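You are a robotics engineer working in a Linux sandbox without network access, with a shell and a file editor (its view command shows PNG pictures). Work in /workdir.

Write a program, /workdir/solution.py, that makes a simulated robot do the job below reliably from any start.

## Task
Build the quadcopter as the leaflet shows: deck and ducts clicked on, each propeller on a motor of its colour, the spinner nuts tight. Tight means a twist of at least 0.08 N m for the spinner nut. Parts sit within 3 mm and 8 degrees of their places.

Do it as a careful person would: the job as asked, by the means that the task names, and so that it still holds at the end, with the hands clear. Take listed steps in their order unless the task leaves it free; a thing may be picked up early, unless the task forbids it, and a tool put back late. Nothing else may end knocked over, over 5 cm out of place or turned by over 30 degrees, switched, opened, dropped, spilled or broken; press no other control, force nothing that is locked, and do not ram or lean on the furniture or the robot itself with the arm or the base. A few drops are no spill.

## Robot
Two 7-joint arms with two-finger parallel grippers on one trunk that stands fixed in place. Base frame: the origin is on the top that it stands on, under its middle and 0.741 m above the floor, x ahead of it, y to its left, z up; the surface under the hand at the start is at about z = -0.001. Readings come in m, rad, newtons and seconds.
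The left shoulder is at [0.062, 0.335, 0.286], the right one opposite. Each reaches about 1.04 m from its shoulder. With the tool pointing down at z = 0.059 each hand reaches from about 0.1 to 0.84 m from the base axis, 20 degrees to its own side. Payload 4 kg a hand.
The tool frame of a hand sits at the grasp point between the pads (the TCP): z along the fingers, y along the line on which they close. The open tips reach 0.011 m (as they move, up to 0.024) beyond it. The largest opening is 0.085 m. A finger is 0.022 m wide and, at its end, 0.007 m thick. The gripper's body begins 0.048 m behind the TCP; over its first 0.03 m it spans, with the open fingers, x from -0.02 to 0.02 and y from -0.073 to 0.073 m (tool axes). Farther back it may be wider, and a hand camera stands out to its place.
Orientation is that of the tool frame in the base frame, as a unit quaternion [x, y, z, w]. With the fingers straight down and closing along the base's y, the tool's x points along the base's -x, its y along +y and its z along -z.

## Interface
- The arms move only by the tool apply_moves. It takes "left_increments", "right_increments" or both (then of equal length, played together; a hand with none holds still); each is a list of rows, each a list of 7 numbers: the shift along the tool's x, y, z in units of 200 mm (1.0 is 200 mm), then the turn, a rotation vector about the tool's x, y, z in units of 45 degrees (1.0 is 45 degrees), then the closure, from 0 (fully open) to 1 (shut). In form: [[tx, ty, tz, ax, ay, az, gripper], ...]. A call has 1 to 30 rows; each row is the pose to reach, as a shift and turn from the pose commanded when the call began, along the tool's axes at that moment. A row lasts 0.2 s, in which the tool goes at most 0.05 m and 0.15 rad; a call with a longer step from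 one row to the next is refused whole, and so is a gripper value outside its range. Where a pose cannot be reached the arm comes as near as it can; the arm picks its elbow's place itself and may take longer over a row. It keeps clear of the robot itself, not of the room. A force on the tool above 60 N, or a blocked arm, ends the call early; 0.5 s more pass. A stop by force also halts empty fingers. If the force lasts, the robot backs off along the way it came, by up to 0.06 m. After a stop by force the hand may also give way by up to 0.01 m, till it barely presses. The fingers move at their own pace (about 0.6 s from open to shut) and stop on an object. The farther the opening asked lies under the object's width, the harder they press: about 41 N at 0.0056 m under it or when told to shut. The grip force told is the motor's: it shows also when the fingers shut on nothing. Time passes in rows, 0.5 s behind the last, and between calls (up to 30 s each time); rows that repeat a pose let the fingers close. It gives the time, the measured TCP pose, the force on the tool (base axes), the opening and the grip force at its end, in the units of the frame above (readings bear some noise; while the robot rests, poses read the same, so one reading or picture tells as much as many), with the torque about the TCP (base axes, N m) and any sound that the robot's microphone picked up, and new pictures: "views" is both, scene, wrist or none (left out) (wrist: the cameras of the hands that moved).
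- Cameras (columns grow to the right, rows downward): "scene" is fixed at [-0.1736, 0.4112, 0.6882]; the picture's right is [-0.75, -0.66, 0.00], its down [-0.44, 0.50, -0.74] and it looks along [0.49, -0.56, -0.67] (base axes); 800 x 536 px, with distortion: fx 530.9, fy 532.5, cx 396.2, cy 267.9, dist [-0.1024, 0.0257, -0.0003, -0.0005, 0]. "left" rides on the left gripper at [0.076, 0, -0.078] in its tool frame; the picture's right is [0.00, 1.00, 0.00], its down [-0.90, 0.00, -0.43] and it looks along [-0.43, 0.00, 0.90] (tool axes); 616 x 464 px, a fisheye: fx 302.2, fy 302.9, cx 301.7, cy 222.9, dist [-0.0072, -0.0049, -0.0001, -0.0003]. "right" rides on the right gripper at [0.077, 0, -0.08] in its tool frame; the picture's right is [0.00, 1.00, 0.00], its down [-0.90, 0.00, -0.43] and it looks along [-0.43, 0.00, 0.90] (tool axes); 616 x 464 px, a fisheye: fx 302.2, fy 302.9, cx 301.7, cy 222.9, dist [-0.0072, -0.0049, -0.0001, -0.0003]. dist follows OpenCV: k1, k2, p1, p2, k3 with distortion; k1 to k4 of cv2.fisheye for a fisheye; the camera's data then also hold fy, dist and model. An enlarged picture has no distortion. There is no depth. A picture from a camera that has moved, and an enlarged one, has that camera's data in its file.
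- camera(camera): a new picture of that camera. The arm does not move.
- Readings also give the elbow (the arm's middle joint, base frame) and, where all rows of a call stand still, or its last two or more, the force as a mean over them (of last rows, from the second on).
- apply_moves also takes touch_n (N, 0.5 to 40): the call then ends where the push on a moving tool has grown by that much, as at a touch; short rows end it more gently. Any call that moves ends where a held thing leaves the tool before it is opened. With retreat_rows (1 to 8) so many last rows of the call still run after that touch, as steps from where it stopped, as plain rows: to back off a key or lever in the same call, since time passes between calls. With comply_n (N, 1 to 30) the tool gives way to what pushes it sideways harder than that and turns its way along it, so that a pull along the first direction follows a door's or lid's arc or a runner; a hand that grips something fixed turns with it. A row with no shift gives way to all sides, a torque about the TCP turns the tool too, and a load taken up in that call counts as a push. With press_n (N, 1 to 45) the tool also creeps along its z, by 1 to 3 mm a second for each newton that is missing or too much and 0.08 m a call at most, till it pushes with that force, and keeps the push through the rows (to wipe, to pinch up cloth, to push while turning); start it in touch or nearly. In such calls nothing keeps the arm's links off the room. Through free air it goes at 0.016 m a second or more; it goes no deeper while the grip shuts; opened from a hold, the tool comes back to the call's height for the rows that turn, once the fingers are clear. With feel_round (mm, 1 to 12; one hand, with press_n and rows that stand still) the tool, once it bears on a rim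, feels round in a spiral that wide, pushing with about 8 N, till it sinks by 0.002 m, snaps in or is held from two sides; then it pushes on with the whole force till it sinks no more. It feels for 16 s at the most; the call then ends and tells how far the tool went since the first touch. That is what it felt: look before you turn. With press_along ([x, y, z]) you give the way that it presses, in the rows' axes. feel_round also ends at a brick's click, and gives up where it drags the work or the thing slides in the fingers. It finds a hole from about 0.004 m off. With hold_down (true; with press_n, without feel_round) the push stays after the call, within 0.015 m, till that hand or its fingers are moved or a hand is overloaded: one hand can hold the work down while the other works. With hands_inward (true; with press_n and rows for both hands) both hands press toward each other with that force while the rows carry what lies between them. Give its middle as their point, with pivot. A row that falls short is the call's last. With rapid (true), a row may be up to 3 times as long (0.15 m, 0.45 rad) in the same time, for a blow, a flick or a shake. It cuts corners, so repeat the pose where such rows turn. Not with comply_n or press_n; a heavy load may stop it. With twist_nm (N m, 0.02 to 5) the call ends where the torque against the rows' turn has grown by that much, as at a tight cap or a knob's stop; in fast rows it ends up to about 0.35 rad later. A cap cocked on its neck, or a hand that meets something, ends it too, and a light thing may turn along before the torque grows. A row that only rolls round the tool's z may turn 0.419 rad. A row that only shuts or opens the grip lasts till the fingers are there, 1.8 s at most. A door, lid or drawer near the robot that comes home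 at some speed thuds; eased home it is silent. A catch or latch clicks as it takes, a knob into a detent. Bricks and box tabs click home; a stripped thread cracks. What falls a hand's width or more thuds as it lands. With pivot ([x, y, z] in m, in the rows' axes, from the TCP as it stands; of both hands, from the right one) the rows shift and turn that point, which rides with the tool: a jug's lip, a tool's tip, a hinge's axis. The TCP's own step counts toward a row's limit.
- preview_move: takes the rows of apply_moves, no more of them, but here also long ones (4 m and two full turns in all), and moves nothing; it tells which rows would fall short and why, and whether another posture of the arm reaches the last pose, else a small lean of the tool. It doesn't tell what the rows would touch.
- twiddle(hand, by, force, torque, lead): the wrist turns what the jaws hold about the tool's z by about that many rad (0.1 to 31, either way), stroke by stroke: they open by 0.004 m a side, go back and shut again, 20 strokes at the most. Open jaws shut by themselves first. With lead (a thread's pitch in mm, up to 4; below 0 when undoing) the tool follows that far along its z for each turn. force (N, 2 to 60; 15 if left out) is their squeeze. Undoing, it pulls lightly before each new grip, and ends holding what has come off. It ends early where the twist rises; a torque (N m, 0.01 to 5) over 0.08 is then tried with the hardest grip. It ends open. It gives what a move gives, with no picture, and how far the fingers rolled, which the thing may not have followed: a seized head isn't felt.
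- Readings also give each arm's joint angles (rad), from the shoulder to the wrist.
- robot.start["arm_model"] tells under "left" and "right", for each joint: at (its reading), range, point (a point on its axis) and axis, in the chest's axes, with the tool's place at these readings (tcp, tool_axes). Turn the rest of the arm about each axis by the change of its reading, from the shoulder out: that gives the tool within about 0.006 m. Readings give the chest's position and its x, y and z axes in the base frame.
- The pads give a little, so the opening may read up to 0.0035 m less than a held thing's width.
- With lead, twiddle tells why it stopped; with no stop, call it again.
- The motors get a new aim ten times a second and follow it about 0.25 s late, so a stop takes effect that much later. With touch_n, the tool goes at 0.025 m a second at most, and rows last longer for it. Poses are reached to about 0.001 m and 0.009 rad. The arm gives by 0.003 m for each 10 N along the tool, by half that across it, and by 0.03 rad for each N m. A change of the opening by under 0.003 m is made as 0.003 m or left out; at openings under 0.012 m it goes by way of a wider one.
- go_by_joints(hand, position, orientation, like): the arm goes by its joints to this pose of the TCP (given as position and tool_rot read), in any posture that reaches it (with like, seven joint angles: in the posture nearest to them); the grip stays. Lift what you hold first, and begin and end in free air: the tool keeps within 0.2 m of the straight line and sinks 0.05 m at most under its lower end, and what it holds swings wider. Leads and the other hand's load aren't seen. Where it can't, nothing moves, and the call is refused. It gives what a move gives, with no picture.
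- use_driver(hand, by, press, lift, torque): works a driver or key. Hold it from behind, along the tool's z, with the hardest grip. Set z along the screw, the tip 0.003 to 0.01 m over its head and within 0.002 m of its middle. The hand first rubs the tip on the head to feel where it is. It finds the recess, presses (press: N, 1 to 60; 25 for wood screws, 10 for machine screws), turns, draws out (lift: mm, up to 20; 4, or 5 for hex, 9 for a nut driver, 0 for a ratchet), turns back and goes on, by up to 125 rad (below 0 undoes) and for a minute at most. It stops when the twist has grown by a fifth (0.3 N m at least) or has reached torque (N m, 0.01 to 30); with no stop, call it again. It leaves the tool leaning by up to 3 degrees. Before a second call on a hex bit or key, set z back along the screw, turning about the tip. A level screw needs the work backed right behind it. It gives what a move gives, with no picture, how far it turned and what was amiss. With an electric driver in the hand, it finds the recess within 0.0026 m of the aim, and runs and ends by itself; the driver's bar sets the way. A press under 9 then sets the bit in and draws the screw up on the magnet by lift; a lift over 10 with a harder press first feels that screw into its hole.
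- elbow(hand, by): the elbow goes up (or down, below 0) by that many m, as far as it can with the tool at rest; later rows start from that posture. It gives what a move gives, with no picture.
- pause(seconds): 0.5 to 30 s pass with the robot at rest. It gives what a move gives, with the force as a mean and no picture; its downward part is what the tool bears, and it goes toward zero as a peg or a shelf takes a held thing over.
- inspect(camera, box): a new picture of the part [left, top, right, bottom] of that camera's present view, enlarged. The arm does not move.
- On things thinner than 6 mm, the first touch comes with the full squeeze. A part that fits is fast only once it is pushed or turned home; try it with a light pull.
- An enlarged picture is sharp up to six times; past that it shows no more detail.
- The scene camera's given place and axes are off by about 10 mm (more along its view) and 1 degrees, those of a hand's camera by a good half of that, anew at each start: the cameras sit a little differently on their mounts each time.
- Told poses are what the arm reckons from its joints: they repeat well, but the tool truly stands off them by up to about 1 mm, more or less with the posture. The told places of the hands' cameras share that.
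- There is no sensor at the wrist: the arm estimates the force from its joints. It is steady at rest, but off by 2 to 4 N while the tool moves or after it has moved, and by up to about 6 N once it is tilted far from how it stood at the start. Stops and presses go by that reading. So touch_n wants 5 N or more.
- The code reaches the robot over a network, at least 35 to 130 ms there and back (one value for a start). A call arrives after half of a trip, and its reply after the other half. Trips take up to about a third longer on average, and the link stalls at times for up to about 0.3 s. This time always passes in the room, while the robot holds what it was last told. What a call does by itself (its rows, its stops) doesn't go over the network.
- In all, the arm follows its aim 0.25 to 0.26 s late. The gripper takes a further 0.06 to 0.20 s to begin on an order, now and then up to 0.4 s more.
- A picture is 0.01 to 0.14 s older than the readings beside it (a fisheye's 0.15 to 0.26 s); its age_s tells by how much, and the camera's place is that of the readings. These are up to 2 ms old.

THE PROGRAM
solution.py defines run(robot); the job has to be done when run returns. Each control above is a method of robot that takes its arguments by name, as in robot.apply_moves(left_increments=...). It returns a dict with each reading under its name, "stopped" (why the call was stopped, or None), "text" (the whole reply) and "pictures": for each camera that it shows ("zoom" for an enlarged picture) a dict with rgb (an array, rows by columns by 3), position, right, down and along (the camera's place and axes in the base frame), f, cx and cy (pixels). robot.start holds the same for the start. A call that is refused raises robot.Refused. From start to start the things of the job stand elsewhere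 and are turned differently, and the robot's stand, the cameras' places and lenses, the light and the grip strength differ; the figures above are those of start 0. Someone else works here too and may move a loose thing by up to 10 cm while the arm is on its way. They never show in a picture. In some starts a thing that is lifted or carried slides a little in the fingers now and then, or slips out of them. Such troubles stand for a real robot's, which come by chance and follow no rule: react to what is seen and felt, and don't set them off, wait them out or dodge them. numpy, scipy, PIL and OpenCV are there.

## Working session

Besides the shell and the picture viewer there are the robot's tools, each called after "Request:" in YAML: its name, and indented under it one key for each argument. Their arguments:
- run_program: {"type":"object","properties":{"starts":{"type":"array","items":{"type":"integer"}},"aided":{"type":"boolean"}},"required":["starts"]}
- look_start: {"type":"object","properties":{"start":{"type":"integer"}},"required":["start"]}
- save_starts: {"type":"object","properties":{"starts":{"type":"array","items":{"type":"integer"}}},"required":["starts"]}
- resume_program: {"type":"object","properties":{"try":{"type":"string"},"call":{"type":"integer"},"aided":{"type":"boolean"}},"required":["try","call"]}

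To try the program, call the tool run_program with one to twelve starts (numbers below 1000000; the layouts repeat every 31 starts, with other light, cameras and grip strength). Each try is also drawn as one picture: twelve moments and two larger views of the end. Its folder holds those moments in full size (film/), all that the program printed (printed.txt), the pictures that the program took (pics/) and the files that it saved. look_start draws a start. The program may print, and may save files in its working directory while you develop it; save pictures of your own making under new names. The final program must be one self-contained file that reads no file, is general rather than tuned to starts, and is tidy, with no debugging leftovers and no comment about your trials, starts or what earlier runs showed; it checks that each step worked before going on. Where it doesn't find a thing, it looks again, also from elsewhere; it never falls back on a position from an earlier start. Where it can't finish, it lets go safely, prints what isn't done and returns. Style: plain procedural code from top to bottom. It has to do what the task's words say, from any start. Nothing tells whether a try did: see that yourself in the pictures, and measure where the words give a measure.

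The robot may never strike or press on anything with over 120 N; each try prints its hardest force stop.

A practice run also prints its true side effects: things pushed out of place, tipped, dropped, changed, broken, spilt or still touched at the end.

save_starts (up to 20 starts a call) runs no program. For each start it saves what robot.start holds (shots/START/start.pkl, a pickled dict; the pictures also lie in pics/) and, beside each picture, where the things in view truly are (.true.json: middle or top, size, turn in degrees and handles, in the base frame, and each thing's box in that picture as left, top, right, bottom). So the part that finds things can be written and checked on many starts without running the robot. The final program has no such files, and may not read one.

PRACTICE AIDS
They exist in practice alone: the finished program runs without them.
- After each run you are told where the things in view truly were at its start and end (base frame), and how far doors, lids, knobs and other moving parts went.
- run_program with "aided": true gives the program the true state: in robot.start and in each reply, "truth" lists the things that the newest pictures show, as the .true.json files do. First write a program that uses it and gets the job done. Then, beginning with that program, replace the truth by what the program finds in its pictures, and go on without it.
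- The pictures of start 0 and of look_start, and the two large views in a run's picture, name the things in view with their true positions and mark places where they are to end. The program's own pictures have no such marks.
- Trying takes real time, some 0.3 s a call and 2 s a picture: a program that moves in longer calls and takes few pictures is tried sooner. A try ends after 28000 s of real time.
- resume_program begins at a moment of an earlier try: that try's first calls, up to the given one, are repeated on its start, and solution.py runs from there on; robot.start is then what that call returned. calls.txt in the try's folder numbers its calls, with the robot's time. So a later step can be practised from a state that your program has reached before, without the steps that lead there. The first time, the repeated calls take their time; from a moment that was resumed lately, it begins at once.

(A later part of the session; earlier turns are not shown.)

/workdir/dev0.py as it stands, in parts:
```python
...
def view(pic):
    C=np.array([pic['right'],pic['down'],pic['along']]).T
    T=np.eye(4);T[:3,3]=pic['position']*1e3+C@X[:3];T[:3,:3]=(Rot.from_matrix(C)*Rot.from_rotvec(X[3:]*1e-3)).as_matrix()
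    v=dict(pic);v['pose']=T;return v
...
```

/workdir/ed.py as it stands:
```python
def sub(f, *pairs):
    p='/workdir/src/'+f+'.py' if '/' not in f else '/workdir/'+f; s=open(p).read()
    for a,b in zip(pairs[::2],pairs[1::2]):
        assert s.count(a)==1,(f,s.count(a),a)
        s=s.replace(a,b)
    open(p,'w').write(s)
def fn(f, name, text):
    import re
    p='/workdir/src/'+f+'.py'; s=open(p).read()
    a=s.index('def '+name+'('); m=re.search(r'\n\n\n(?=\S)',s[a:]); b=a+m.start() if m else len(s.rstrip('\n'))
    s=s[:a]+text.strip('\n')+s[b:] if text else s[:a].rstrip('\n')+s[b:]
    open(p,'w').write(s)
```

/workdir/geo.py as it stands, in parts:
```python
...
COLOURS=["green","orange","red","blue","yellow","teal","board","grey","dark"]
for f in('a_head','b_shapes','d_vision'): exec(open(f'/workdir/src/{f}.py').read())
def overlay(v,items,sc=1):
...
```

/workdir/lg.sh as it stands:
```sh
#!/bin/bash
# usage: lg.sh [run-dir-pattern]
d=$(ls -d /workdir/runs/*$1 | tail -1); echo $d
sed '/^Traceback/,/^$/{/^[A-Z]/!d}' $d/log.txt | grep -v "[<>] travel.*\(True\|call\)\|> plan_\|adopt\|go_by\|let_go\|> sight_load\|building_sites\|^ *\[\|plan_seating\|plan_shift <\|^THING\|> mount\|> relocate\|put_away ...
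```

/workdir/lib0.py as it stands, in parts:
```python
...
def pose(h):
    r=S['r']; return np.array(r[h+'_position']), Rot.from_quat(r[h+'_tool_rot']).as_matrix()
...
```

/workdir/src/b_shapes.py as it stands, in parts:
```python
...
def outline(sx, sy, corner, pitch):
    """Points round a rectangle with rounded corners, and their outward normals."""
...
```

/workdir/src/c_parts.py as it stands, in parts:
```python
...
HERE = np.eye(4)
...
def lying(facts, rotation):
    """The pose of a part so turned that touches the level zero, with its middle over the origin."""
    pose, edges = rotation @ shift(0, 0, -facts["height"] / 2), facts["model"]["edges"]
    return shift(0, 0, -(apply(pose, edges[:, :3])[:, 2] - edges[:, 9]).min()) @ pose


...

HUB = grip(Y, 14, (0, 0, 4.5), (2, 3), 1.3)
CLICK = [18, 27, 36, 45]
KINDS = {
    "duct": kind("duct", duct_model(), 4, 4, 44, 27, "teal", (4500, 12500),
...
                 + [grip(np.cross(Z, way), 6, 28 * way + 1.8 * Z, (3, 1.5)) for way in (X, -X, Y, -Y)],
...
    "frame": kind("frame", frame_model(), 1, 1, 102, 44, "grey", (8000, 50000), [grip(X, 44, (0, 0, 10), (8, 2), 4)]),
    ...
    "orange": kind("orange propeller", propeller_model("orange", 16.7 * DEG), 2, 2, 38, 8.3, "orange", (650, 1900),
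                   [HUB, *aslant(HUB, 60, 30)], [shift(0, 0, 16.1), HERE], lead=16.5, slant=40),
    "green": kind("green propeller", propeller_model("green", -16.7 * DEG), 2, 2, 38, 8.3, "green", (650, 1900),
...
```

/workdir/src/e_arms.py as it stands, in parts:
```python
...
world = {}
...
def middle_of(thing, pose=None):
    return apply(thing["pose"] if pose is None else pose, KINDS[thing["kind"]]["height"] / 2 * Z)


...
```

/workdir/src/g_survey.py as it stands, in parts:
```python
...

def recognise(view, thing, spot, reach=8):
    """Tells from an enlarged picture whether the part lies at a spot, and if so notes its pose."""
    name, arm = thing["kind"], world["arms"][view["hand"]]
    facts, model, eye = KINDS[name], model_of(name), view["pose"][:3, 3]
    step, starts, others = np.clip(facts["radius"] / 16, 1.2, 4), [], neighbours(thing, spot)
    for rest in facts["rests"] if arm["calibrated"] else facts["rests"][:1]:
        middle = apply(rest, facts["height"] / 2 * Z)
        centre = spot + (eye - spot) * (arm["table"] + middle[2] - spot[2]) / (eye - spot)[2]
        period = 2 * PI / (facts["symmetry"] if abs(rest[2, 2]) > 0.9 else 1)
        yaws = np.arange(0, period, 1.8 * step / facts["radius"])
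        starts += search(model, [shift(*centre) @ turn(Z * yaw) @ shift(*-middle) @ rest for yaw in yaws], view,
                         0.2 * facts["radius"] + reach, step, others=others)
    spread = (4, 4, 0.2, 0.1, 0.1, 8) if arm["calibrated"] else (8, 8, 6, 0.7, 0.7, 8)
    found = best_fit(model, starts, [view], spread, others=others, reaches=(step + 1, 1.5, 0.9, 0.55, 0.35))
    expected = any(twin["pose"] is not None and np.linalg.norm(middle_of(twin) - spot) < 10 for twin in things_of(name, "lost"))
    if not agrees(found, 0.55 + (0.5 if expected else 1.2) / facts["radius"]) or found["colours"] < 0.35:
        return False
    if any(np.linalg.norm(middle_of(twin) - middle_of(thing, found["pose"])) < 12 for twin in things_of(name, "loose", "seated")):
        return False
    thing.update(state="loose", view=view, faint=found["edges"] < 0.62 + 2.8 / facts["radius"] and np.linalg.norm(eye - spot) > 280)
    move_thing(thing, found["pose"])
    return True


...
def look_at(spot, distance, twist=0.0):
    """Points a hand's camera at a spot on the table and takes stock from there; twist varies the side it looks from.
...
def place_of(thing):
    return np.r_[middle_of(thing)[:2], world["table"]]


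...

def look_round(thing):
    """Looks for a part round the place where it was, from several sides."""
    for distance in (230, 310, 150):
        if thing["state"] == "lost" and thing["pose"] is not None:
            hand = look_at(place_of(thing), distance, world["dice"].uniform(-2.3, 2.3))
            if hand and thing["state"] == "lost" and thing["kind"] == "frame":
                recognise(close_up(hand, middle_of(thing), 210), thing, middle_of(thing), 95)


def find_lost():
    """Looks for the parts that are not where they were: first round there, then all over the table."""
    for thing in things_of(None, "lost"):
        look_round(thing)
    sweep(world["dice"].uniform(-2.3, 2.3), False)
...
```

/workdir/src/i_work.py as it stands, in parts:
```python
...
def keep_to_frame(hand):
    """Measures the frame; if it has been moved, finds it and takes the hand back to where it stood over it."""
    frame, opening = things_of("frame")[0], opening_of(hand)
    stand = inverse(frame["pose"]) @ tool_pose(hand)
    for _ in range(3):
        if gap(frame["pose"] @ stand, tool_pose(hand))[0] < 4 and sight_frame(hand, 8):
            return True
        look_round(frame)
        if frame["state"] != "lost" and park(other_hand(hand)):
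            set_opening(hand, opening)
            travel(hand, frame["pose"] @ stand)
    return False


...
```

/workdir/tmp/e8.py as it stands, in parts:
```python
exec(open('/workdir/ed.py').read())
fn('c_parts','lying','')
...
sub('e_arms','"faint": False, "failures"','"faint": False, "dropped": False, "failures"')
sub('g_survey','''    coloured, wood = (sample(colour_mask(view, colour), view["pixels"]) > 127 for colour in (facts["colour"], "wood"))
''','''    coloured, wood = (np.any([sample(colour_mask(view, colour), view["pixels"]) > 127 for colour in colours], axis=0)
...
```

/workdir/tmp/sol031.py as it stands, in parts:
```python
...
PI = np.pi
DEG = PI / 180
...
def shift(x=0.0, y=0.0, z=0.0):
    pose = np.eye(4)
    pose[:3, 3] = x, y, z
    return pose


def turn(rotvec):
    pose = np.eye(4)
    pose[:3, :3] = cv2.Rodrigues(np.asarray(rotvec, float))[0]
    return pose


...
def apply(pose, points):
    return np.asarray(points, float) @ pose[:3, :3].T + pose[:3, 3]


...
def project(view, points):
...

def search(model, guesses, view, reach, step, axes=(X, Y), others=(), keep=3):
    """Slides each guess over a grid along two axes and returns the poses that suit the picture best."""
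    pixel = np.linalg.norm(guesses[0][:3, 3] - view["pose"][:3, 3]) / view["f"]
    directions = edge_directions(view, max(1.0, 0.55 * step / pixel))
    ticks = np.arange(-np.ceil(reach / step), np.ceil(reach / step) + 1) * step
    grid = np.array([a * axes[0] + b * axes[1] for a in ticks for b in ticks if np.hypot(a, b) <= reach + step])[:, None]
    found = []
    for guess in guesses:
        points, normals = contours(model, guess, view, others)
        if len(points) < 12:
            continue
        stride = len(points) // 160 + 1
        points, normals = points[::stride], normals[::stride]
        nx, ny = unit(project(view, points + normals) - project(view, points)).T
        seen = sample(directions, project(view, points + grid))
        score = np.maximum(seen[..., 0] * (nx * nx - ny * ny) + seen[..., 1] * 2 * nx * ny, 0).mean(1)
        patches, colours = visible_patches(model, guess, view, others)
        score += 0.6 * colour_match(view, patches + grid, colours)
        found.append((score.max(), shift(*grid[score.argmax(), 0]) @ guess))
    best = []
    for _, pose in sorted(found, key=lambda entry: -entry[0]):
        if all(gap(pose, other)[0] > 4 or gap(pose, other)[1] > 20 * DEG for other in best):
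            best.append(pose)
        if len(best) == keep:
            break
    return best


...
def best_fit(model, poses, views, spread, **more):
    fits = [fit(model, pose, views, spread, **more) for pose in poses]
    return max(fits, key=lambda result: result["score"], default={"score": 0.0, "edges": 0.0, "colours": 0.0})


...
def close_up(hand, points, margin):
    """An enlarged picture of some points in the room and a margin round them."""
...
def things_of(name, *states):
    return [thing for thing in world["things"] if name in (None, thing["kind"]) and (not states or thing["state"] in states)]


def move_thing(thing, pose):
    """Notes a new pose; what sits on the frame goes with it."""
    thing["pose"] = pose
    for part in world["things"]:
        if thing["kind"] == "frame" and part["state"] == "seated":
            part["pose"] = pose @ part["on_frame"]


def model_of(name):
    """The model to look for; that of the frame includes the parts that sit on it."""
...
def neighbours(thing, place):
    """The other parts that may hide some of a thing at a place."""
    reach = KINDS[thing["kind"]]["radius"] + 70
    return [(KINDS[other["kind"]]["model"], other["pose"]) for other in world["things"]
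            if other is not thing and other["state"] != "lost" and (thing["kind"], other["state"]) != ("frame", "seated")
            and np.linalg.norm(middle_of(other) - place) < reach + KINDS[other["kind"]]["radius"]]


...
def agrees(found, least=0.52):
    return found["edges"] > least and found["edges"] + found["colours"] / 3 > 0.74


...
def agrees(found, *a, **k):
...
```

```bash
cd /workdir && cat > tmp/e9.py <<'EOF'
exec(open('/workdir/ed.py').read())
fn('g_survey','recognise','''
def askew_rests(facts):
    """The ways in which a part may lie against or on top of others."""
    ways = outline(2, 2, 1.4, 1.1)[1][:8 // min(facts["symmetry"], 4)]
    tilts = [HERE] + [turn(way * tilt * DEG) for way in ways for tilt in (18, 36)]
    return [shift(0, 0, z) @ lying(facts, rest @ tilt) for rest in facts["rests"] if abs(rest[2, 2]) > 0.9 and rest[2, 3] != PEG
            for tilt in tilts for z in (0, 14, 30)]


def recognise(view, thing, spot, reach=8, askew=False):
    """Tells from an enlarged picture whether the part lies at a spot, and if so notes its pose."""
    name, arm = thing["kind"], world["arms"][view["hand"]]
    facts, model, eye = KINDS[name], model_of(name), view["pose"][:3, 3]
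    step, starts, others = np.clip(facts["radius"] / 16, 1.2, 4), [], neighbours(thing, spot)
    tumbled = arm["calibrated"] and (name == "nut" or any(twin["dropped"] for twin in things_of(name)))
    rests = askew_rests(facts) if askew else facts["rests"] if tumbled else facts["rests"][:1]
    for group in np.array_split(rests, min(len(rests), 8)):
        guesses = []
        for rest in group:
            middle = apply(rest, facts["height"] / 2 * Z)
            centre = spot + (eye - spot) * (arm["table"] + middle[2] - spot[2]) / (eye - spot)[2]
            period = 2 * PI / (facts["symmetry"] if abs(rest[2, 2]) > 0.99 else 1)
            guesses += [shift(*centre) @ turn(Z * yaw) @ shift(*-middle) @ rest for yaw in np.arange(0, period, 1.8 * step / facts["radius"])]
        starts += search(model, guesses, view, 0.2 * facts["radius"] + reach, step, others=() if askew else others,
                         taken=[twin["pose"][:3, 3] for twin in things_of(name, "loose", "seated")])
    spread = (8, 8, 8, 12, 12, 8) if askew else (4, 4, 0.2, 0.1, 0.1, 8) if arm["calibrated"] else (8, 8, 6, 0.7, 0.7, 8)
    found = best_fit(model, starts, [view], spread, others=others, reaches=(step + 1,) * (1 + 2 * askew) + (1.5, 0.9, 0.55, 0.35))
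    expected = any(twin["pose"] is not None and np.linalg.norm(middle_of(twin) - spot) < 10 for twin in things_of(name, "lost"))
    if not agrees(found, 0.55 + (0.5 if expected else 1.2) / facts["radius"]) or found["colours"] < 0.35 + 0.2 * askew:
        return False
    if any(np.linalg.norm(middle_of(twin) - middle_of(thing, found["pose"])) < 12 for twin in things_of(name, "loose", "seated")):
        return False
    thing.update(state="loose", view=view, faint=found["edges"] < 0.62 + 2.8 / facts["radius"] and np.linalg.norm(eye - spot) > 280)
    move_thing(thing, found["pose"])
    return True
''')
sub('g_survey','outline(2, 2, 1.4, 1.1)[1][:8 // min(facts["symmetry"], 4)]','[turn(Z * yaw)[:3, 0] for yaw in np.arange(0, 2 * PI / facts["symmetry"], PI / 4)]')
fn('g_survey','look_round','''
def look_round(thing):
    """Looks for a part round the place where it was, from several sides; one that has fallen may lie askew."""
    name = thing["kind"]
    for distance in (230, 310, 150):
        hand = thing["state"] == "lost" and thing["pose"] is not None and look_at(place_of(thing), distance, world["dice"].uniform(-2.3, 2.3))
        if hand and thing["state"] == "lost" and name == "frame":
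            recognise(close_up(hand, middle_of(thing), 210), thing, middle_of(thing), 95)
        elif hand and thing["state"] == "lost" and thing["dropped"] and name != "nut" and distance < 300:
            spot = place_of(thing) + 20 * Z
            recognise(close_up(hand, spot, KINDS[name]["radius"] + 65), thing, spot, 50, askew=True)
            thing["faint"] = False
''')
sub('c_parts','HUB = grip','PEG = 16.1\nHUB = grip')
s=open('/workdir/src/c_parts.py').read().replace('shift(0, 0, 16.1)','shift(0, 0, PEG)'); open('/workdir/src/c_parts.py','w').write(s)
sub('d_vision','others=(), keep=3):','others=(), keep=3, taken=()):',
'''returns the poses that suit the picture best."""''','''returns the poses that suit the picture best.

    Poses that would cover one of the taken places in the picture are left out.
    """''',
'''        found.append((score.max()''','''        for place in taken:
            score[np.linalg.norm(project(view, guess[:3, 3] + grid[:, 0]) - project(view, place), axis=1) * pixel < 7] = 0
        found.append((score.max()''')
EOF
python3 tmp/e9.py; bash lg.sh 031_start36 | grep -n "pick <nut loose \[ 6[0-9]\." | head -3;  bash lg.sh 031_start36 | awk '/pick <nut loose \[ 6[0-9]\./{n++} n>=1' | grep -v "recognise.*False" | cut -c1-230 | head -30
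```

```text
580: > pick <nut loose [ 64. -404.44 8.16] yaw -5.2 tilt 90.0> <plan right w16.3 o24.3 cost 9.04 hold [-15.14 -0. 22.58] yaw -180.0 tilt 150.0 target [310. -40. -0.12] yaw -157.8 tilt 0.0> [call 646 t 1351.1]
764: > pick <nut loose [ 63.3 -403.49 8.18] yaw -5.0 tilt 90.0> <plan right w16.3 o24.3 cost 10.03 hold [-15.14 -0. 22.58] yaw -180.0 tilt 150.0 target [310. -40. -0.12] yaw -155.1 tilt 0.0> [call 869 t 2161.1]
773: > pick <nut loose [ 63.45 -403.59 8.12] yaw -4.8 tilt 90.0> <plan right w16.3 o24.3 cost 10.52 hold [-15.14 -0. 22.58] yaw -180.0 tilt 150.0 target [310. -40. -0.12] yaw -154.8 tilt 0.0> [call 881 t 2194.3]
 > pick <nut loose [ 64. -404.44 8.16] yaw -5.2 tilt 90.0> <plan right w16.3 o24.3 cost 9.04 hold [-15.14 -0. 22.58] yaw -180.0 tilt 150.0 target [310. -40. -0.12] yaw -157.8 tilt 0.0> [call 646 t 1351.1]
 fit 226 nut e0.80 c1.00 ok [ 63.1 -403.42 8.15] yaw -4.8 tilt 90.0 moved [-0.89 1.02 0. ]
 fit 227 nut e0.81 c1.00 ok [ 63.3 -403.49 8.18] yaw -5.0 tilt 90.0 moved [ 0.19 -0.06 0.03]
 #657 {'touch_n': 7} pos [ 94.2 -405.9 28.4] F [1.8, -0.1, 1.6] open 0.0244 0.1 ["right hand out of reach, approached as far as the arm can: row 8 (row 8: the arm would meet the robot's body; short by 0.004 m and 0.0 rad)"]
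 < pick False (17.7s)
< relocate False (17.7s)
==== ADVANCE ['nut', 'nut', 'nut'] call 658
< plan_shift None (0.1s)
 > pick <nut loose [ 161.49 -273.22 8.21] yaw -53.6 tilt 90.0> <plan left w23.2 o39.2 cost 3.09 hold [-19.24 2.43 11.93] yaw 76.0 tilt 97.1 target [314.28 -30.19 8.03] yaw -113.6 tilt 90.0> [call 658 t 1383.0]
 fit 228 nut e0.89 c1.00 ok [ 161.59 -273.47 7.94] yaw -53.6 tilt 90.0 moved [ 0.1 -0.25 0.03]
 fit 229 nut e0.78 c0.91 ok [ 161.51 -273.14 7.95] yaw -53.5 tilt 90.0 moved [-0.08 0.33 0.04]
 #670 {'touch_n': 7} pos [ 169.7 -280.9 27.4] F [1.0, 1.2, 1.9] open 0.0388 0.0 []
 < pick True (23.1s)
 > set_down left [314.28 -30.19 8.03] yaw -113.6 tilt 90.0 [call 672 t 1419.5]
 < travel False (5.1s)
 < set_down False (5.1s)
< relocate False (29.0s)
==== ADVANCE ['nut', 'nut', 'nut'] call 674
> find_lost [call 674 t 1425.9]
 > look_round <nut lost [313.85 -30.09 203.88] yaw -113.4 tilt 90.2> [call 674 t 1425.9]
 > look_at [309.59 -39.91 -0.12] 230 1.7999999999999998 [call 674 t 1425.9]
 fit 230 nut e0.82 c1.00 ok [321.21 55.44 12.4 ] yaw 114.0 tilt 117.0 moved [ 2.61 0.82 -0.01]
 recognise left nut [319.39 66.48 7.91] True 0.5s
 > sweep -0.7999999999999998 False [call 678 t 1433.3]
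 > look_at [317.33 64.14 -0.12] 130 [call 678 t 1433.3]
 fit 231 nut e0.84 c1.00 ok [320.81 55.44 12.43] yaw 114.4 tilt 117.0 moved [ 0.59 -0.17 0.01]
 recognise left nut [318.73 64.26 7.91] True 0.5s
< plan_shift None (0.0s)
 > pick <nut loose [320.81 55.44 12.43] yaw 114.4 tilt 117.0> <plan left w16.3 o32.3 cost 2.29 hold [-14.58 -0. -2.34] yaw 0.0 tilt 60.0 target [408.7 -46.22 8.03] yaw 144.4 tilt 90.0> [call 682 t 1446.0]
 fit 232 nut e0.80 c0.00 ok [320.95 55.16 12.4 ] yaw 114.2 tilt 117.0 moved [ 0.14 -0.28 -0.01]
```

```bash
cd /workdir && wc -l src/* && cat build.py && cat dryall.sh worlds.txt
```

```text
    77 src/a_head.py
   136 src/b_shapes.py
   229 src/c_parts.py
   170 src/d_vision.py
   442 src/e_arms.py
   207 src/f_measure.py
   354 src/g_survey.py
   211 src/h_plan.py
   195 src/i_work.py
   182 src/j_main.py
  2203 total
import sys,glob
s=''.join(open(f).read() for f in sorted(glob.glob('/workdir/src/*.py')))
for d in sys.argv[1:]: s+='\n\n'+open(f'/workdir/dev/{d}.py').read()
open('/workdir/solution.py','w').write(s)
compile(s,'solution.py','exec');print(len(s.splitlines()),'lines')
export OMP_NUM_THREADS=1 OPENBLAS_NUM_THREADS=1; cd /workdir; cat worlds.txt | xargs -P2 -n1 timeout 400 python3 dry.py 2>&1
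runs/024_start0
runs/024_start1
runs/025_start2
runs/024_start3
runs/024_start4
runs/017_start5
runs/025_start6
runs/017_start7
runs/025_start8
runs/025_start9
runs/020_start10
runs/020_start11
runs/020_start12
runs/025_start13
runs/025_start14
runs/020_start15
runs/020_start16
runs/020_start17
runs/020_start18
runs/025_start19
runs/025_start20
```

```bash
cd /workdir && cat src/a_head.py src/b_shapes.py src/c_parts.py
```

```text
"""Builds the quadcopter of the leaflet with two arms.

Every part has a small solid model. A part is found by its colour, measured by fitting the model's
edges to enlarged pictures, measured again in the hand, set on the frame and checked there.
Lengths are in mm and angles in rad; a pose is a 4 x 4 matrix.
"""
import itertools

import cv2
import numpy as np
from scipy import ndimage
from scipy.optimize import least_squares
from scipy.spatial.distance import cdist
from scipy.spatial.transform import Rotation

PI = np.pi
DEG = PI / 180
X, Y, Z = np.eye(3)
HANDS = ("left", "right")


# ---------------------------------------------------------------- poses

def unit(v):
    return v / (np.linalg.norm(v, axis=-1, keepdims=True) + 1e-12)


def shift(x=0.0, y=0.0, z=0.0):
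    pose = np.eye(4)
    pose[:3, 3] = x, y, z
    return pose


def turn(rotvec):
    pose = np.eye(4)
    pose[:3, :3] = cv2.Rodrigues(np.asarray(rotvec, float))[0]
    return pose


def inverse(pose):
    back = np.eye(4)
    back[:3, :3] = pose[:3, :3].T
    back[:3, 3] = -pose[:3, :3].T @ pose[:3, 3]
    return back


def apply(pose, points):
    return np.asarray(points, float) @ pose[:3, :3].T + pose[:3, 3]


def rotvec_of(pose):
    return Rotation.from_matrix(pose[:3, :3]).as_rotvec()


def yaw_of(pose):
    return np.arctan2(pose[1, 0], pose[0, 0])


def wrap(angle, period=2 * PI):
    return (angle + period / 2) % period - period / 2


def angle_between(a, b):
    return np.arccos(np.clip(unit(a) @ unit(b), -1, 1))


def gap(a, b):
    """The distance and the angle between two poses."""
    return np.linalg.norm(a[:3, 3] - b[:3, 3]), np.linalg.norm(rotvec_of(inverse(a) @ b))


def nudged(pose, motion):
    """The pose shifted by motion[:3] and turned about its origin by motion[3:], in base axes."""
    moved = turn(motion[3:]) @ pose
    moved[:3, 3] = pose[:3, 3] + motion[:3]
    return moved


# ---------------------------------------------------------------- solid models

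def new_model():
    return {"solids": [], "edges": [], "limbs": [], "patches": [], "mirror": False}


def outline(sx, sy, corner, pitch):
    """Points round a rectangle with rounded corners, and their outward normals."""
    points, normals = [], []
    core = np.array([sx / 2 - corner, sy / 2 - corner, 0])
    arc = max(3, round(corner * PI / 2 / pitch)) if corner > 1.3 else 0
    for k in range(4):
        normal = np.round([np.cos(k * PI / 2), np.sin(k * PI / 2), 0])
        along = np.cross(Z, normal)
        count = int(2 * abs(core @ along) / pitch + 0.3)
        for t in (np.arange(count) + 0.5) / max(count, 1) * 2 - 1:
            points.append(core * (normal + t * along) + corner * normal)
            normals.append(normal)
        for a in (k + (np.arange(arc) + 0.5) / max(arc, 1)) * PI / 2:
            normals.append(np.array([np.cos(a), np.sin(a), 0]))
            points.append(core * (normal + along) + corner * normals[-1])
    return np.array(points), np.array(normals)


def add_edge(model, at, point, side_a, side_b, fillet=0.0):
    """One sample of the edge between two faces with the normals side_a and side_b."""
    core = apply(at, point - fillet * (side_a + side_b))
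    model["edges"].append(np.r_[core, at[:3, :3] @ side_a, at[:3, :3] @ side_b, fillet])


def add_loop(model, at, sx, sy, corner, z, up=1, out=1, fillet=0.0, pitch=2.5):
    for point, normal in zip(*outline(sx, sy, corner, pitch)):
        add_edge(model, at, point + z * Z, up * Z, out * normal, fillet)


def add_hole(model, at, diameter, depth):
    for z, up in ((0, -1), (depth, 1)):
        add_loop(model, at, diameter, diameter, diameter / 2, z, up, -1)


def add_limb(model, at, centre, radius, slope=0.0):
    """A ring of a smooth surface: it adds to the outline wherever the view grazes it."""
    for side in (-1, 1):
        model["limbs"].append(np.r_[apply(at, centre), at[:3, 2], radius, slope, side])


def add_solid(model, at, sx, sy, corner, z0, z1, wall=1e3):
    model["solids"].append((inverse(at), sx / 2 - corner, sy / 2 - corner, corner, z0, z1, wall))


def add_patch(model, at, point, normal, colour):
    model["patches"].append(np.r_[apply(at, point), at[:3, :3] @ normal, COLOURS.index(colour)])


def add_prism(model, at, sx, sy, corner, z0, z1, colour=None, wall=1e3, fillet=0.0, pitch=2.5):
    """An upright prism with rounded corners; with a wall it is hollow."""
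    add_solid(model, at, sx, sy, corner, z0 + 0.6 * fillet, z1 - 0.6 * fillet, wall)
    for z, up in ((z0, -1), (z1, 1)):
        add_loop(model, at, sx, sy, corner, z, up, 1, fillet, pitch)
        if wall < sx:
            add_loop(model, at, sx - 2 * wall, sy - 2 * wall, max(corner - wall, 0), z, up, -1, 0, pitch)
    count = int((z1 - z0 - 2 * fillet) / min(pitch, 2.5) + 0.3)
    levels = z0 + fillet + (np.arange(count) + 0.5) / max(count, 1) * (z1 - z0 - 2 * fillet)
    for i, j in itertools.product((-1, 1), repeat=2) if sx > 2 * corner else [(0, 0)]:
        for z in levels:
            add_limb(model, at, [i * (sx / 2 - corner), j * (sy / 2 - corner), z], corner)
    if colour:
        for point, normal in zip(*outline(sx, sy, corner, 2 * pitch)):
            add_patch(model, at, point + (z0 + z1) / 2 * Z, normal, colour)
            add_patch(model, at, point + z1 * Z - min(wall / 2, 1.5, sx / 8) * normal, Z, colour)
            if wall < sx:
                add_patch(model, at, point + (z0 + z1) / 2 * Z - wall * normal, -normal, colour)


def add_round(model, at, diameter, z0, z1, colour=None, **more):
    add_prism(model, at, diameter, diameter, diameter / 2, z0, z1, colour, **more)


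def finished(model):
    for key, width in (("edges", 10), ("limbs", 9), ("patches", 7)):
        model[key] = np.array(model[key]).reshape(-1, width)
    return model


def hidden(points, eye, bodies):
    """Which points are covered, seen from the eye, by the bodies (pairs of model and pose)."""
    covered = np.zeros(len(points), bool)
    steps = np.linspace(0, 1, 9)
    for model, pose in bodies:
        local = apply(inverse(pose), np.vstack([points, eye]))
        for at, hx, hy, corner, z0, z1, wall in model["solids"]:
            p = apply(at, local)
            p, ray = p[:-1], p[-1] - p[:-1]
            ends = (np.array([[z0], [z1]]) - p[:, 2]) / (ray[:, 2] + 1e-9)
            t0, t1 = np.clip(ends.min(0), 0, 1), np.clip(ends.max(0), 0, 1)
            t = t0[:, None] + (t1 - t0)[:, None] * steps
            dx = np.abs(p[:, :1] + t * ray[:, :1]) - hx
            dy = np.abs(p[:, 1:2] + t * ray[:, 1:2]) - hy
            depth = corner - np.hypot(np.maximum(dx, 0), np.maximum(dy, 0)) - np.minimum(np.maximum(dx, dy), 0)
            covered |= (t1 > t0) & (depth.max(1) > 0) & (depth.min(1) < wall)
    return covered


def all_contours(model, eye):
    """Every contour sample in the model's axes: place, normal across the view, way out, and if it faces the eye."""
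    edges, limbs = model["edges"], model["limbs"]
    core, a, b, fillet = edges[:, :3], edges[:, 3:6], edges[:, 6:9], edges[:, 9:]
    ray = unit(eye - core)
    facing_a, facing_b = (a * ray).sum(1), (b * ray).sum(1)
    normal = unit(np.cross(np.cross(a, b), ray))
    normal *= np.where((normal * (a + b)).sum(1) < 0, -1, 1)[:, None]
    crease = (facing_a > 0) & (facing_b > 0)
    out = np.where(crease[:, None], unit(a + b), normal)
    facing = (np.maximum(facing_a, facing_b) > 0) & ~(crease & (np.minimum(facing_a, facing_b) < 0.1))
    centre, axis, radius, slope, side = limbs[:, :3], limbs[:, 3:6], limbs[:, 6:7], limbs[:, 7:8], limbs[:, 8:]
    height = ((eye - centre) * axis).sum(1, keepdims=True)
    across = eye - centre - height * axis
    cos = (radius - slope * height) / (np.linalg.norm(across, axis=1, keepdims=True) + 1e-9)
    sin = side * np.sqrt(np.clip(1 - cos ** 2, 0, 1))
    radial = cos * unit(across) + sin * np.cross(axis, unit(across))
    limb_normal = unit(radial + slope * axis)
    return (np.vstack([core + fillet * out, centre + radius * radial]), np.vstack([normal, limb_normal]),
            np.vstack([out, limb_normal]), np.r_[facing, np.abs(cos[:, 0]) < 0.9])


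def contours(model, pose, view, others=()):
    """The contour samples that a view can see, and their normals, in the base frame."""
    eye = view["pose"][:3, 3]
    points, normals, out, facing = all_contours(model, apply(inverse(pose), eye))
    probes = apply(pose, (points + 0.25 * out)[facing])
    points, normals = apply(pose, points[facing]), normals[facing] @ pose[:3, :3].T
    seen = in_picture(view, project(view, points), 6)
    seen &= ~hidden(probes + 0.5 * unit(eye - probes), eye, [(model, pose), *others, *view["bodies"]])
    return points[seen], normals[seen]


# ---------------------------------------------------------------- the kit

HUES = {"red": (-15, 30, 0.55), "orange": (38, 70, 0.9), "yellow": (72, 98, 0.85), "green": (108, 140, 0.6),
        "board": (128, 168, 0.28), "teal": (166, 205, 0.3), "blue": (208, 265, 0.3)}
COLOURS = [*HUES, "grey", "wood"]
WOOD = np.array([0.19, -0.38])
HERE = np.eye(4)
MOTORS = [(68, 50, "orange"), (-68, 50, "green"), (-68, -50, "orange"), (68, -50, "green")]


def frame_model():
    model = new_model()
    add_prism(model, shift(0, -4), 44, 124, 3, 9, 12, "grey", fillet=1.0, pitch=5)
    for x, y, colour in MOTORS:
        at, i, j = shift(x, y), np.sign(x), np.sign(y)
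        add_round(model, at, 34, 9, 12, fillet=1.0, pitch=5)
        add_prism(model, at @ turn(Z * np.arctan2(32 * j, 50 * i)) @ shift(-35), 50, 14.8, 0, 9, 12, fillet=1.0, pitch=5)
        add_round(model, at, 21.9, 12, 24.8, colour)
        add_solid(model, at, 18.4, 18.4, 9.2, 24.8, 27.1)
        add_loop(model, at, 18.5, 18.5, 9.25, 27.1)
        for point in outline(12, 12, 6, 3)[0]:
            add_patch(model, at, point + 27.1 * Z, Z, colour)
        add_solid(model, at, 4.6, 4.6, 2.3, 27.1, 42.3)
        add_loop(model, at, 4.8, 4.8, 2.4, 43.0, fillet=1.4)
        for z in (37, 38, 39, 40, 41):
            add_limb(model, at, z * Z, 2.45)
        add_round(model, shift(15 * i, 4 + 34 * j), 6.3, 12, 37.9, "blue")
        add_round(model, shift(15 * i, 4 + 34 * j), 3.8, 37.9, 42.7)
        add_round(model, shift(15.25 * i, 4 + 15.25 * j), 6.2, 12, 15.6, "red")
        add_round(model, shift(15.25 * i, 4 + 15.25 * j), 2.8, 15.6, 22.7)
    add_tray(model, shift(0, -52), 20, 17, 12, 12, 19.7)
    return finished(model)


def add_tray(model, at, sx, sy, base, floor, top):
    """Four walls with a lead-in round a pocket of sx by sy."""
    add_solid(model, at, sx + 6.2, sy + 6.2, 0, base - 1, floor)
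    add_solid(model, at, sx + 6.2, sy + 6.2, 0, floor, top - 1.25, 3.1)
    add_solid(model, at, sx + 6.2, sy + 6.2, 0, floor, top, 1.5)
    add_loop(model, at, sx + 6.2, sy + 6.2, 0, top)
    add_loop(model, at, sx + 6.2, sy + 6.2, 0, base + 0.3, -1)
    add_loop(model, at, sx, sy, 0, top - 1.25, 1, -1)
    add_loop(model, at, sx, sy, 0, floor + 0.3, -1, -1)


def camera_model():
    model = new_model()
    add_prism(model, HERE, 18.9, 16, 1, 0, 28, "yellow", fillet=1.0, pitch=1.5)
    add_round(model, shift(0, 0, 19) @ turn(X * PI / 2), 13.3, 8, 19, "grey", pitch=2)
    return finished(model)


def board_model():
    model = new_model()
    add_prism(model, HERE, 38, 38, 3.2, 0, 1.9, "board", pitch=2)
    add_solid(model, HERE, 21.5, 22, 0, 1.9, 6.7)
    add_loop(model, HERE, 21.8, 22, 0, 2.2, -1)
    for i, j in itertools.product((-1, 1), repeat=2):
        add_hole(model, shift(15.25 * i, 15.25 * j), 3.8, 1.9)
        for z in (4, 6, 8, 10, 12):
            add_limb(model, HERE, [10.3 * i, 10.6 * j, z], 0.45)
    for x in (-10, -6, -2, 2, 6, 10):
        add_solid(model, shift(x), 1.4, 22, 0, 6.7, 14.1)
        add_loop(model, shift(x), 1.4, 22, 0, 14.1, pitch=4.5)
        add_patch(model, shift(x), 14.1 * Z, Z, "grey")
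        for y in (-7, 0, 7):
            add_patch(model, HERE, [x, y, 0], -Z, "board")
    return finished(model)


def deck_model():
    model = new_model()
    add_prism(model, HERE, 42.1, 80.1, 3.3, 0, 2.5, "grey")
    add_tray(model, HERE, 31, 53, 2.5, 2.5, 13.75)
    for i, j in itertools.product((-1, 1), repeat=2):
        add_hole(model, shift(15 * i, 34 * j), 4.6, 2.5)
    for point in outline(34, 56, 0, 6)[0]:
        add_patch(model, HERE, point + 13.75 * Z, Z, "grey")
        add_patch(model, HERE, point, -Z, "grey")
    return finished(model)


def battery_model():
    model = new_model()
    add_prism(model, HERE, 30.1, 52, 1.75, 0, 28, fillet=1.75)
    for j in (-1, 1):
        for x in range(-12, 13, 3):
            add_edge(model, HERE, np.array([x, 11.7 * j, 28.1]), Z, j * Y)
        for a, y in itertools.product((-9, 0, 9), (15, 22)):
            add_patch(model, HERE, [a, j * y, 28], Z, "red")
            add_patch(model, HERE, [a, j * 26, y - 4], j * Y, "red")
            for i in (-1, 1):
                add_patch(model, HERE, [15 * i, j * y, 14 + a], i * X, "red")
        for a in (-9, 0, 9):
            add_patch(model, HERE, [a, 9 * j, 28], Z, "grey")
            add_patch(model, HERE, [15 * j, a, 20], j * X, "grey")
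    return finished(model)


def duct_model():
    model = new_model()
    add_solid(model, HERE, 84, 84, 42, 0, 12, 1.9)
    add_solid(model, HERE, 85, 85, 42.5, 12, 22, 1.2)
    add_solid(model, HERE, 87, 87, 43.5, 22, 26.5, 1.2)
    add_loop(model, HERE, 88, 88, 44, 26.9, pitch=3.5)
    add_loop(model, HERE, 80, 80, 40, 0, -1, -1, pitch=3.5)
    add_loop(model, HERE, 84, 84, 42, 0, -1, pitch=3.5)
    add_round(model, HERE, 30, 0, 6.6, "teal", wall=3.65, pitch=2)
    for point, normal in zip(*outline(86, 86, 43, 10)):
        add_patch(model, HERE, point + 26.9 * Z, Z, "teal")
        add_patch(model, HERE, point - 2 * normal, -Z, "teal")
        add_patch(model, HERE, point + 14 * Z - 2 * normal, -normal, "teal")
    for k in range(4):
        add_prism(model, turn(Z * k * PI / 2) @ shift(27.5), 26, 6, 0, 0.2, 3.4, "teal", pitch=3)
    return finished(model)


def propeller_model(colour, twist):
    model = new_model()
    add_round(model, HERE, 13.95, 0, 8.3, colour, pitch=1.2)
    add_loop(model, HERE, 5.1, 5.1, 2.55, 8.3, 1, -1, pitch=1)
    for k in range(2):
        at = turn(Z * k * PI) @ shift(21.3, 0, 4.1) @ turn(X * twist)
        add_solid(model, at, 33, 10, 5, -0.5, 0)
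        for a in np.arange(-130, 131, 10) * DEG:
            add_edge(model, at, np.array([17 * np.cos(a), 6.75 * np.sin(a), 0]), Z,
                     unit(np.array([6.75 * np.cos(a), 17 * np.sin(a), 0])))
        for x, y in itertools.product((-9, -3, 3, 9, 13), (-2.5, 2.5)):
            add_patch(model, at, [x, y, 0.3], Z, colour)
    return finished(model)


def nut_model():
    model = new_model()
    add_round(model, HERE, 16.35, 0, 12, pitch=1.2)
    add_loop(model, HERE, 5.2, 5.2, 2.6, 0, -1, -1)
    for a in np.arange(6, 84, 7) * DEG:
        add_limb(model, HERE, (12 + 9.45 * np.sin(a)) * Z, 7.55 * np.cos(a), 0.8 * np.tan(a))
    for diameter, top in ((14, 14.5), (11.5, 17.5), (7, 20)):
        add_solid(model, HERE, diameter, diameter, diameter / 2, 12, top)
    for normal in outline(8, 8, 4, 2)[1]:
        for radius, z, slope in ((8.2, 3, 0), (8.2, 9, 0), (7.2, 15, 0.3), (5.2, 19, 0.9), (2.6, 20.9, 2.2)):
            add_patch(model, HERE, radius * normal + z * Z, unit(normal + slope * Z), "grey")
    return finished({**model, "mirror": True})


def grip(axis, width, centre, span, floor=None, ledge=False, up=Z):
    """Two opposite faces to hold: their middle, half extent (across, up), and the lowest place for the finger tips.

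    The floor always counts where the part has a ledge there, and otherwise only when it is set into its seat.
    A grip without a floor is for taking the part from its underside.
    """
    return {"axis": axis, "width": width, "centre": np.array(centre, float), "span": span, "floor": floor, "ledge": ledge,
            "up": up, "slack": 0.0}


def aslant(main, length, most=75):
    """Grips at an angle to a main one. They need a wider opening, and serve only to carry a part to a better place."""
    return [{**main, "axis": apply(turn(Z * a), main["axis"]), "slack": main["width"] * (np.cos(a) - 1) + length * abs(np.sin(a))}
            for a in np.r_[-most:0:15, 15:most + 1:15] * DEG]


def box_grips(sx, sy, *faces):
    return [grip(X, sx, *faces), grip(Y, sy, *faces), *aslant(grip(X, sx, *faces), sy)]


def nut_grips():
    """A nut is held by its flats, or, where a lying one leaves no room for that, aslant or by its ends."""
    flats = [grip(axis, 16.3, (0, 0, 6), (4, 5.5), 3) for axis in outline(8, 8, 4, 2)[1][:6] @ turn(Z * PI / 12)[:3, :3]]
    return flats + [grip(np.cos(a) * Y + np.sin(a) * Z, min(23.2, 16.3 + 9.3 * abs(a)), (0, 0, 9.5), (3, 1.5), 3, up=X)
                    for a in np.r_[-75:0:15, 15:91:15] * DEG]


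def lying(facts, rotation):
    """The pose of a part so turned that touches the level zero, with its middle over the origin."""
    pose, edges = rotation @ shift(0, 0, -facts["height"] / 2), facts["model"]["edges"]
    return shift(0, 0, -(apply(pose, edges[:, :3])[:, 2] - edges[:, 9]).min()) @ pose


def kind(title, model, count, symmetry, radius, height, colours, area, grips, rests=(HERE,), lead=0.0, slant=0, proud=0.0, press=None):
    """The facts about one kind of part.

    Radius and height bound the part, and area bounds its outline on the map. Rests are the ways it can lie, the usual
    one first: poses, or turns in degrees. Lead is how far it slides into its seat, with the hand leaning by up to slant
    degrees; it then still stands proud by so much. Press gives the fingers' opening, their level on the part and the
    forces that push it home.
    """
    facts = {"title": title, "model": model, "count": count, "symmetry": symmetry, "radius": radius, "height": height,
             "colours": colours.split(), "area": area, "grips": grips, "lead": lead, "slant": slant, "proud": proud, "press": press}
    return {**facts, "rests": [rest if rest.ndim == 2 else lying(facts, turn(rest * DEG)) for rest in rests]}


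PEG = 16.1
HUB = grip(Y, 14, (0, 0, 4.5), (2, 3), 1.3)
CLICK = [18, 27, 36, 45]
KINDS = {
    "duct": kind("duct", duct_model(), 4, 4, 44, 27, "teal", (4500, 12500),
                 [grip(way, 4, 40.5 * way + 16 * Z, (3, 8), 6, True) for way in outline(8, 8, 4, 2)[1]]
                 + [grip(np.cross(Z, way), 6, 28 * way + 1.8 * Z, (3, 1.5)) for way in (X, -X, Y, -Y)],
                 [HERE, 180 * Y], lead=15, press=(36, 3.4, CLICK)),
    "frame": kind("frame", frame_model(), 1, 1, 102, 44, "grey", (8000, 50000), [grip(X, 44, (0, 0, 10), (8, 2), 4)]),
    "camera": kind("camera", camera_model(), 1, 1, 20, 28, "yellow", (400, 2100),
                   [grip(X, 19, (0, 0, 19), (7, 7), 11), grip(Y, 27.5, (0, -5.7, 19), (4, 4), 11),
                    *aslant(grip(X, 19, (0, -4, 19), (6, 6), 11), 30)],
                   [HERE, 90 * Y, -90 * Y, -90 * X, 180 * Y, 48 * X], lead=8, slant=30),
    "board": kind("flight board", board_model(), 1, 2, 26, 14, "grey board", (1150, 2900),
                  box_grips(21.6, 22, (0, 0, 9), (10, 4), 5, True) + [grip(axis, 38, (0, 0, 1), (8, 1)) for axis in (X, Y)],
                  [HERE, 180 * Y], lead=7, slant=20),
    "deck": kind("deck", deck_model(), 1, 2, 45, 14, "grey", (1400, 6000),
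                 box_grips(37.2, 59.2, (0, 0, 9), (10, 4), 3.8, True) + [grip(X, 42.1, (0, 0, 1.2), (8, 1))],
                 [HERE, 180 * Y, 102 * Y], lead=5, press=(13, 2.7, CLICK)),
    "battery": kind("battery", battery_model(), 1, 2, 30, 28, "red", (900, 4800),
                    box_grips(30, 52, (0, 0, 19), (9, 7), 14.5),
                    [HERE, 90 * Y, 90 * X], lead=9.5, slant=20, proud=2.6, press=(13, 28, [30])),
    "orange": kind("orange propeller", propeller_model("orange", 16.7 * DEG), 2, 2, 38, 8.3, "orange", (650, 1900),
                   [HUB, *aslant(HUB, 60, 30)], [shift(0, 0, PEG), HERE], lead=16.5, slant=40),
    "green": kind("green propeller", propeller_model("green", -16.7 * DEG), 2, 2, 38, 8.3, "green", (650, 1900),
                  [HUB, *aslant(HUB, 60, 30)], [shift(0, 0, PEG), HERE], lead=16.5, slant=40),
    "nut": kind("spinner nut", nut_model(), 4, 12, 12, 21.4, "grey", (30, 1000), nut_grips(),
                [90 * Y, HERE, 117 * Y], lead=5, proud=3.6),
}
STEPS = [[("camera", shift(0, -51.3, 12.3)), ("board", shift(0, 4, 16.2))],
         [("deck", shift(0, 4, 38.1))],
         [("battery", shift(0, 4, 40.6))],
         [("duct", shift(x, y, 12)) for x, y, _ in MOTORS],
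         [(colour, shift(x, y, 27.6) @ turn(Z * PI / 2)) for x, y, colour in MOTORS],
         [("nut", shift(x, y, 36)) for x, y, _ in MOTORS]]
```

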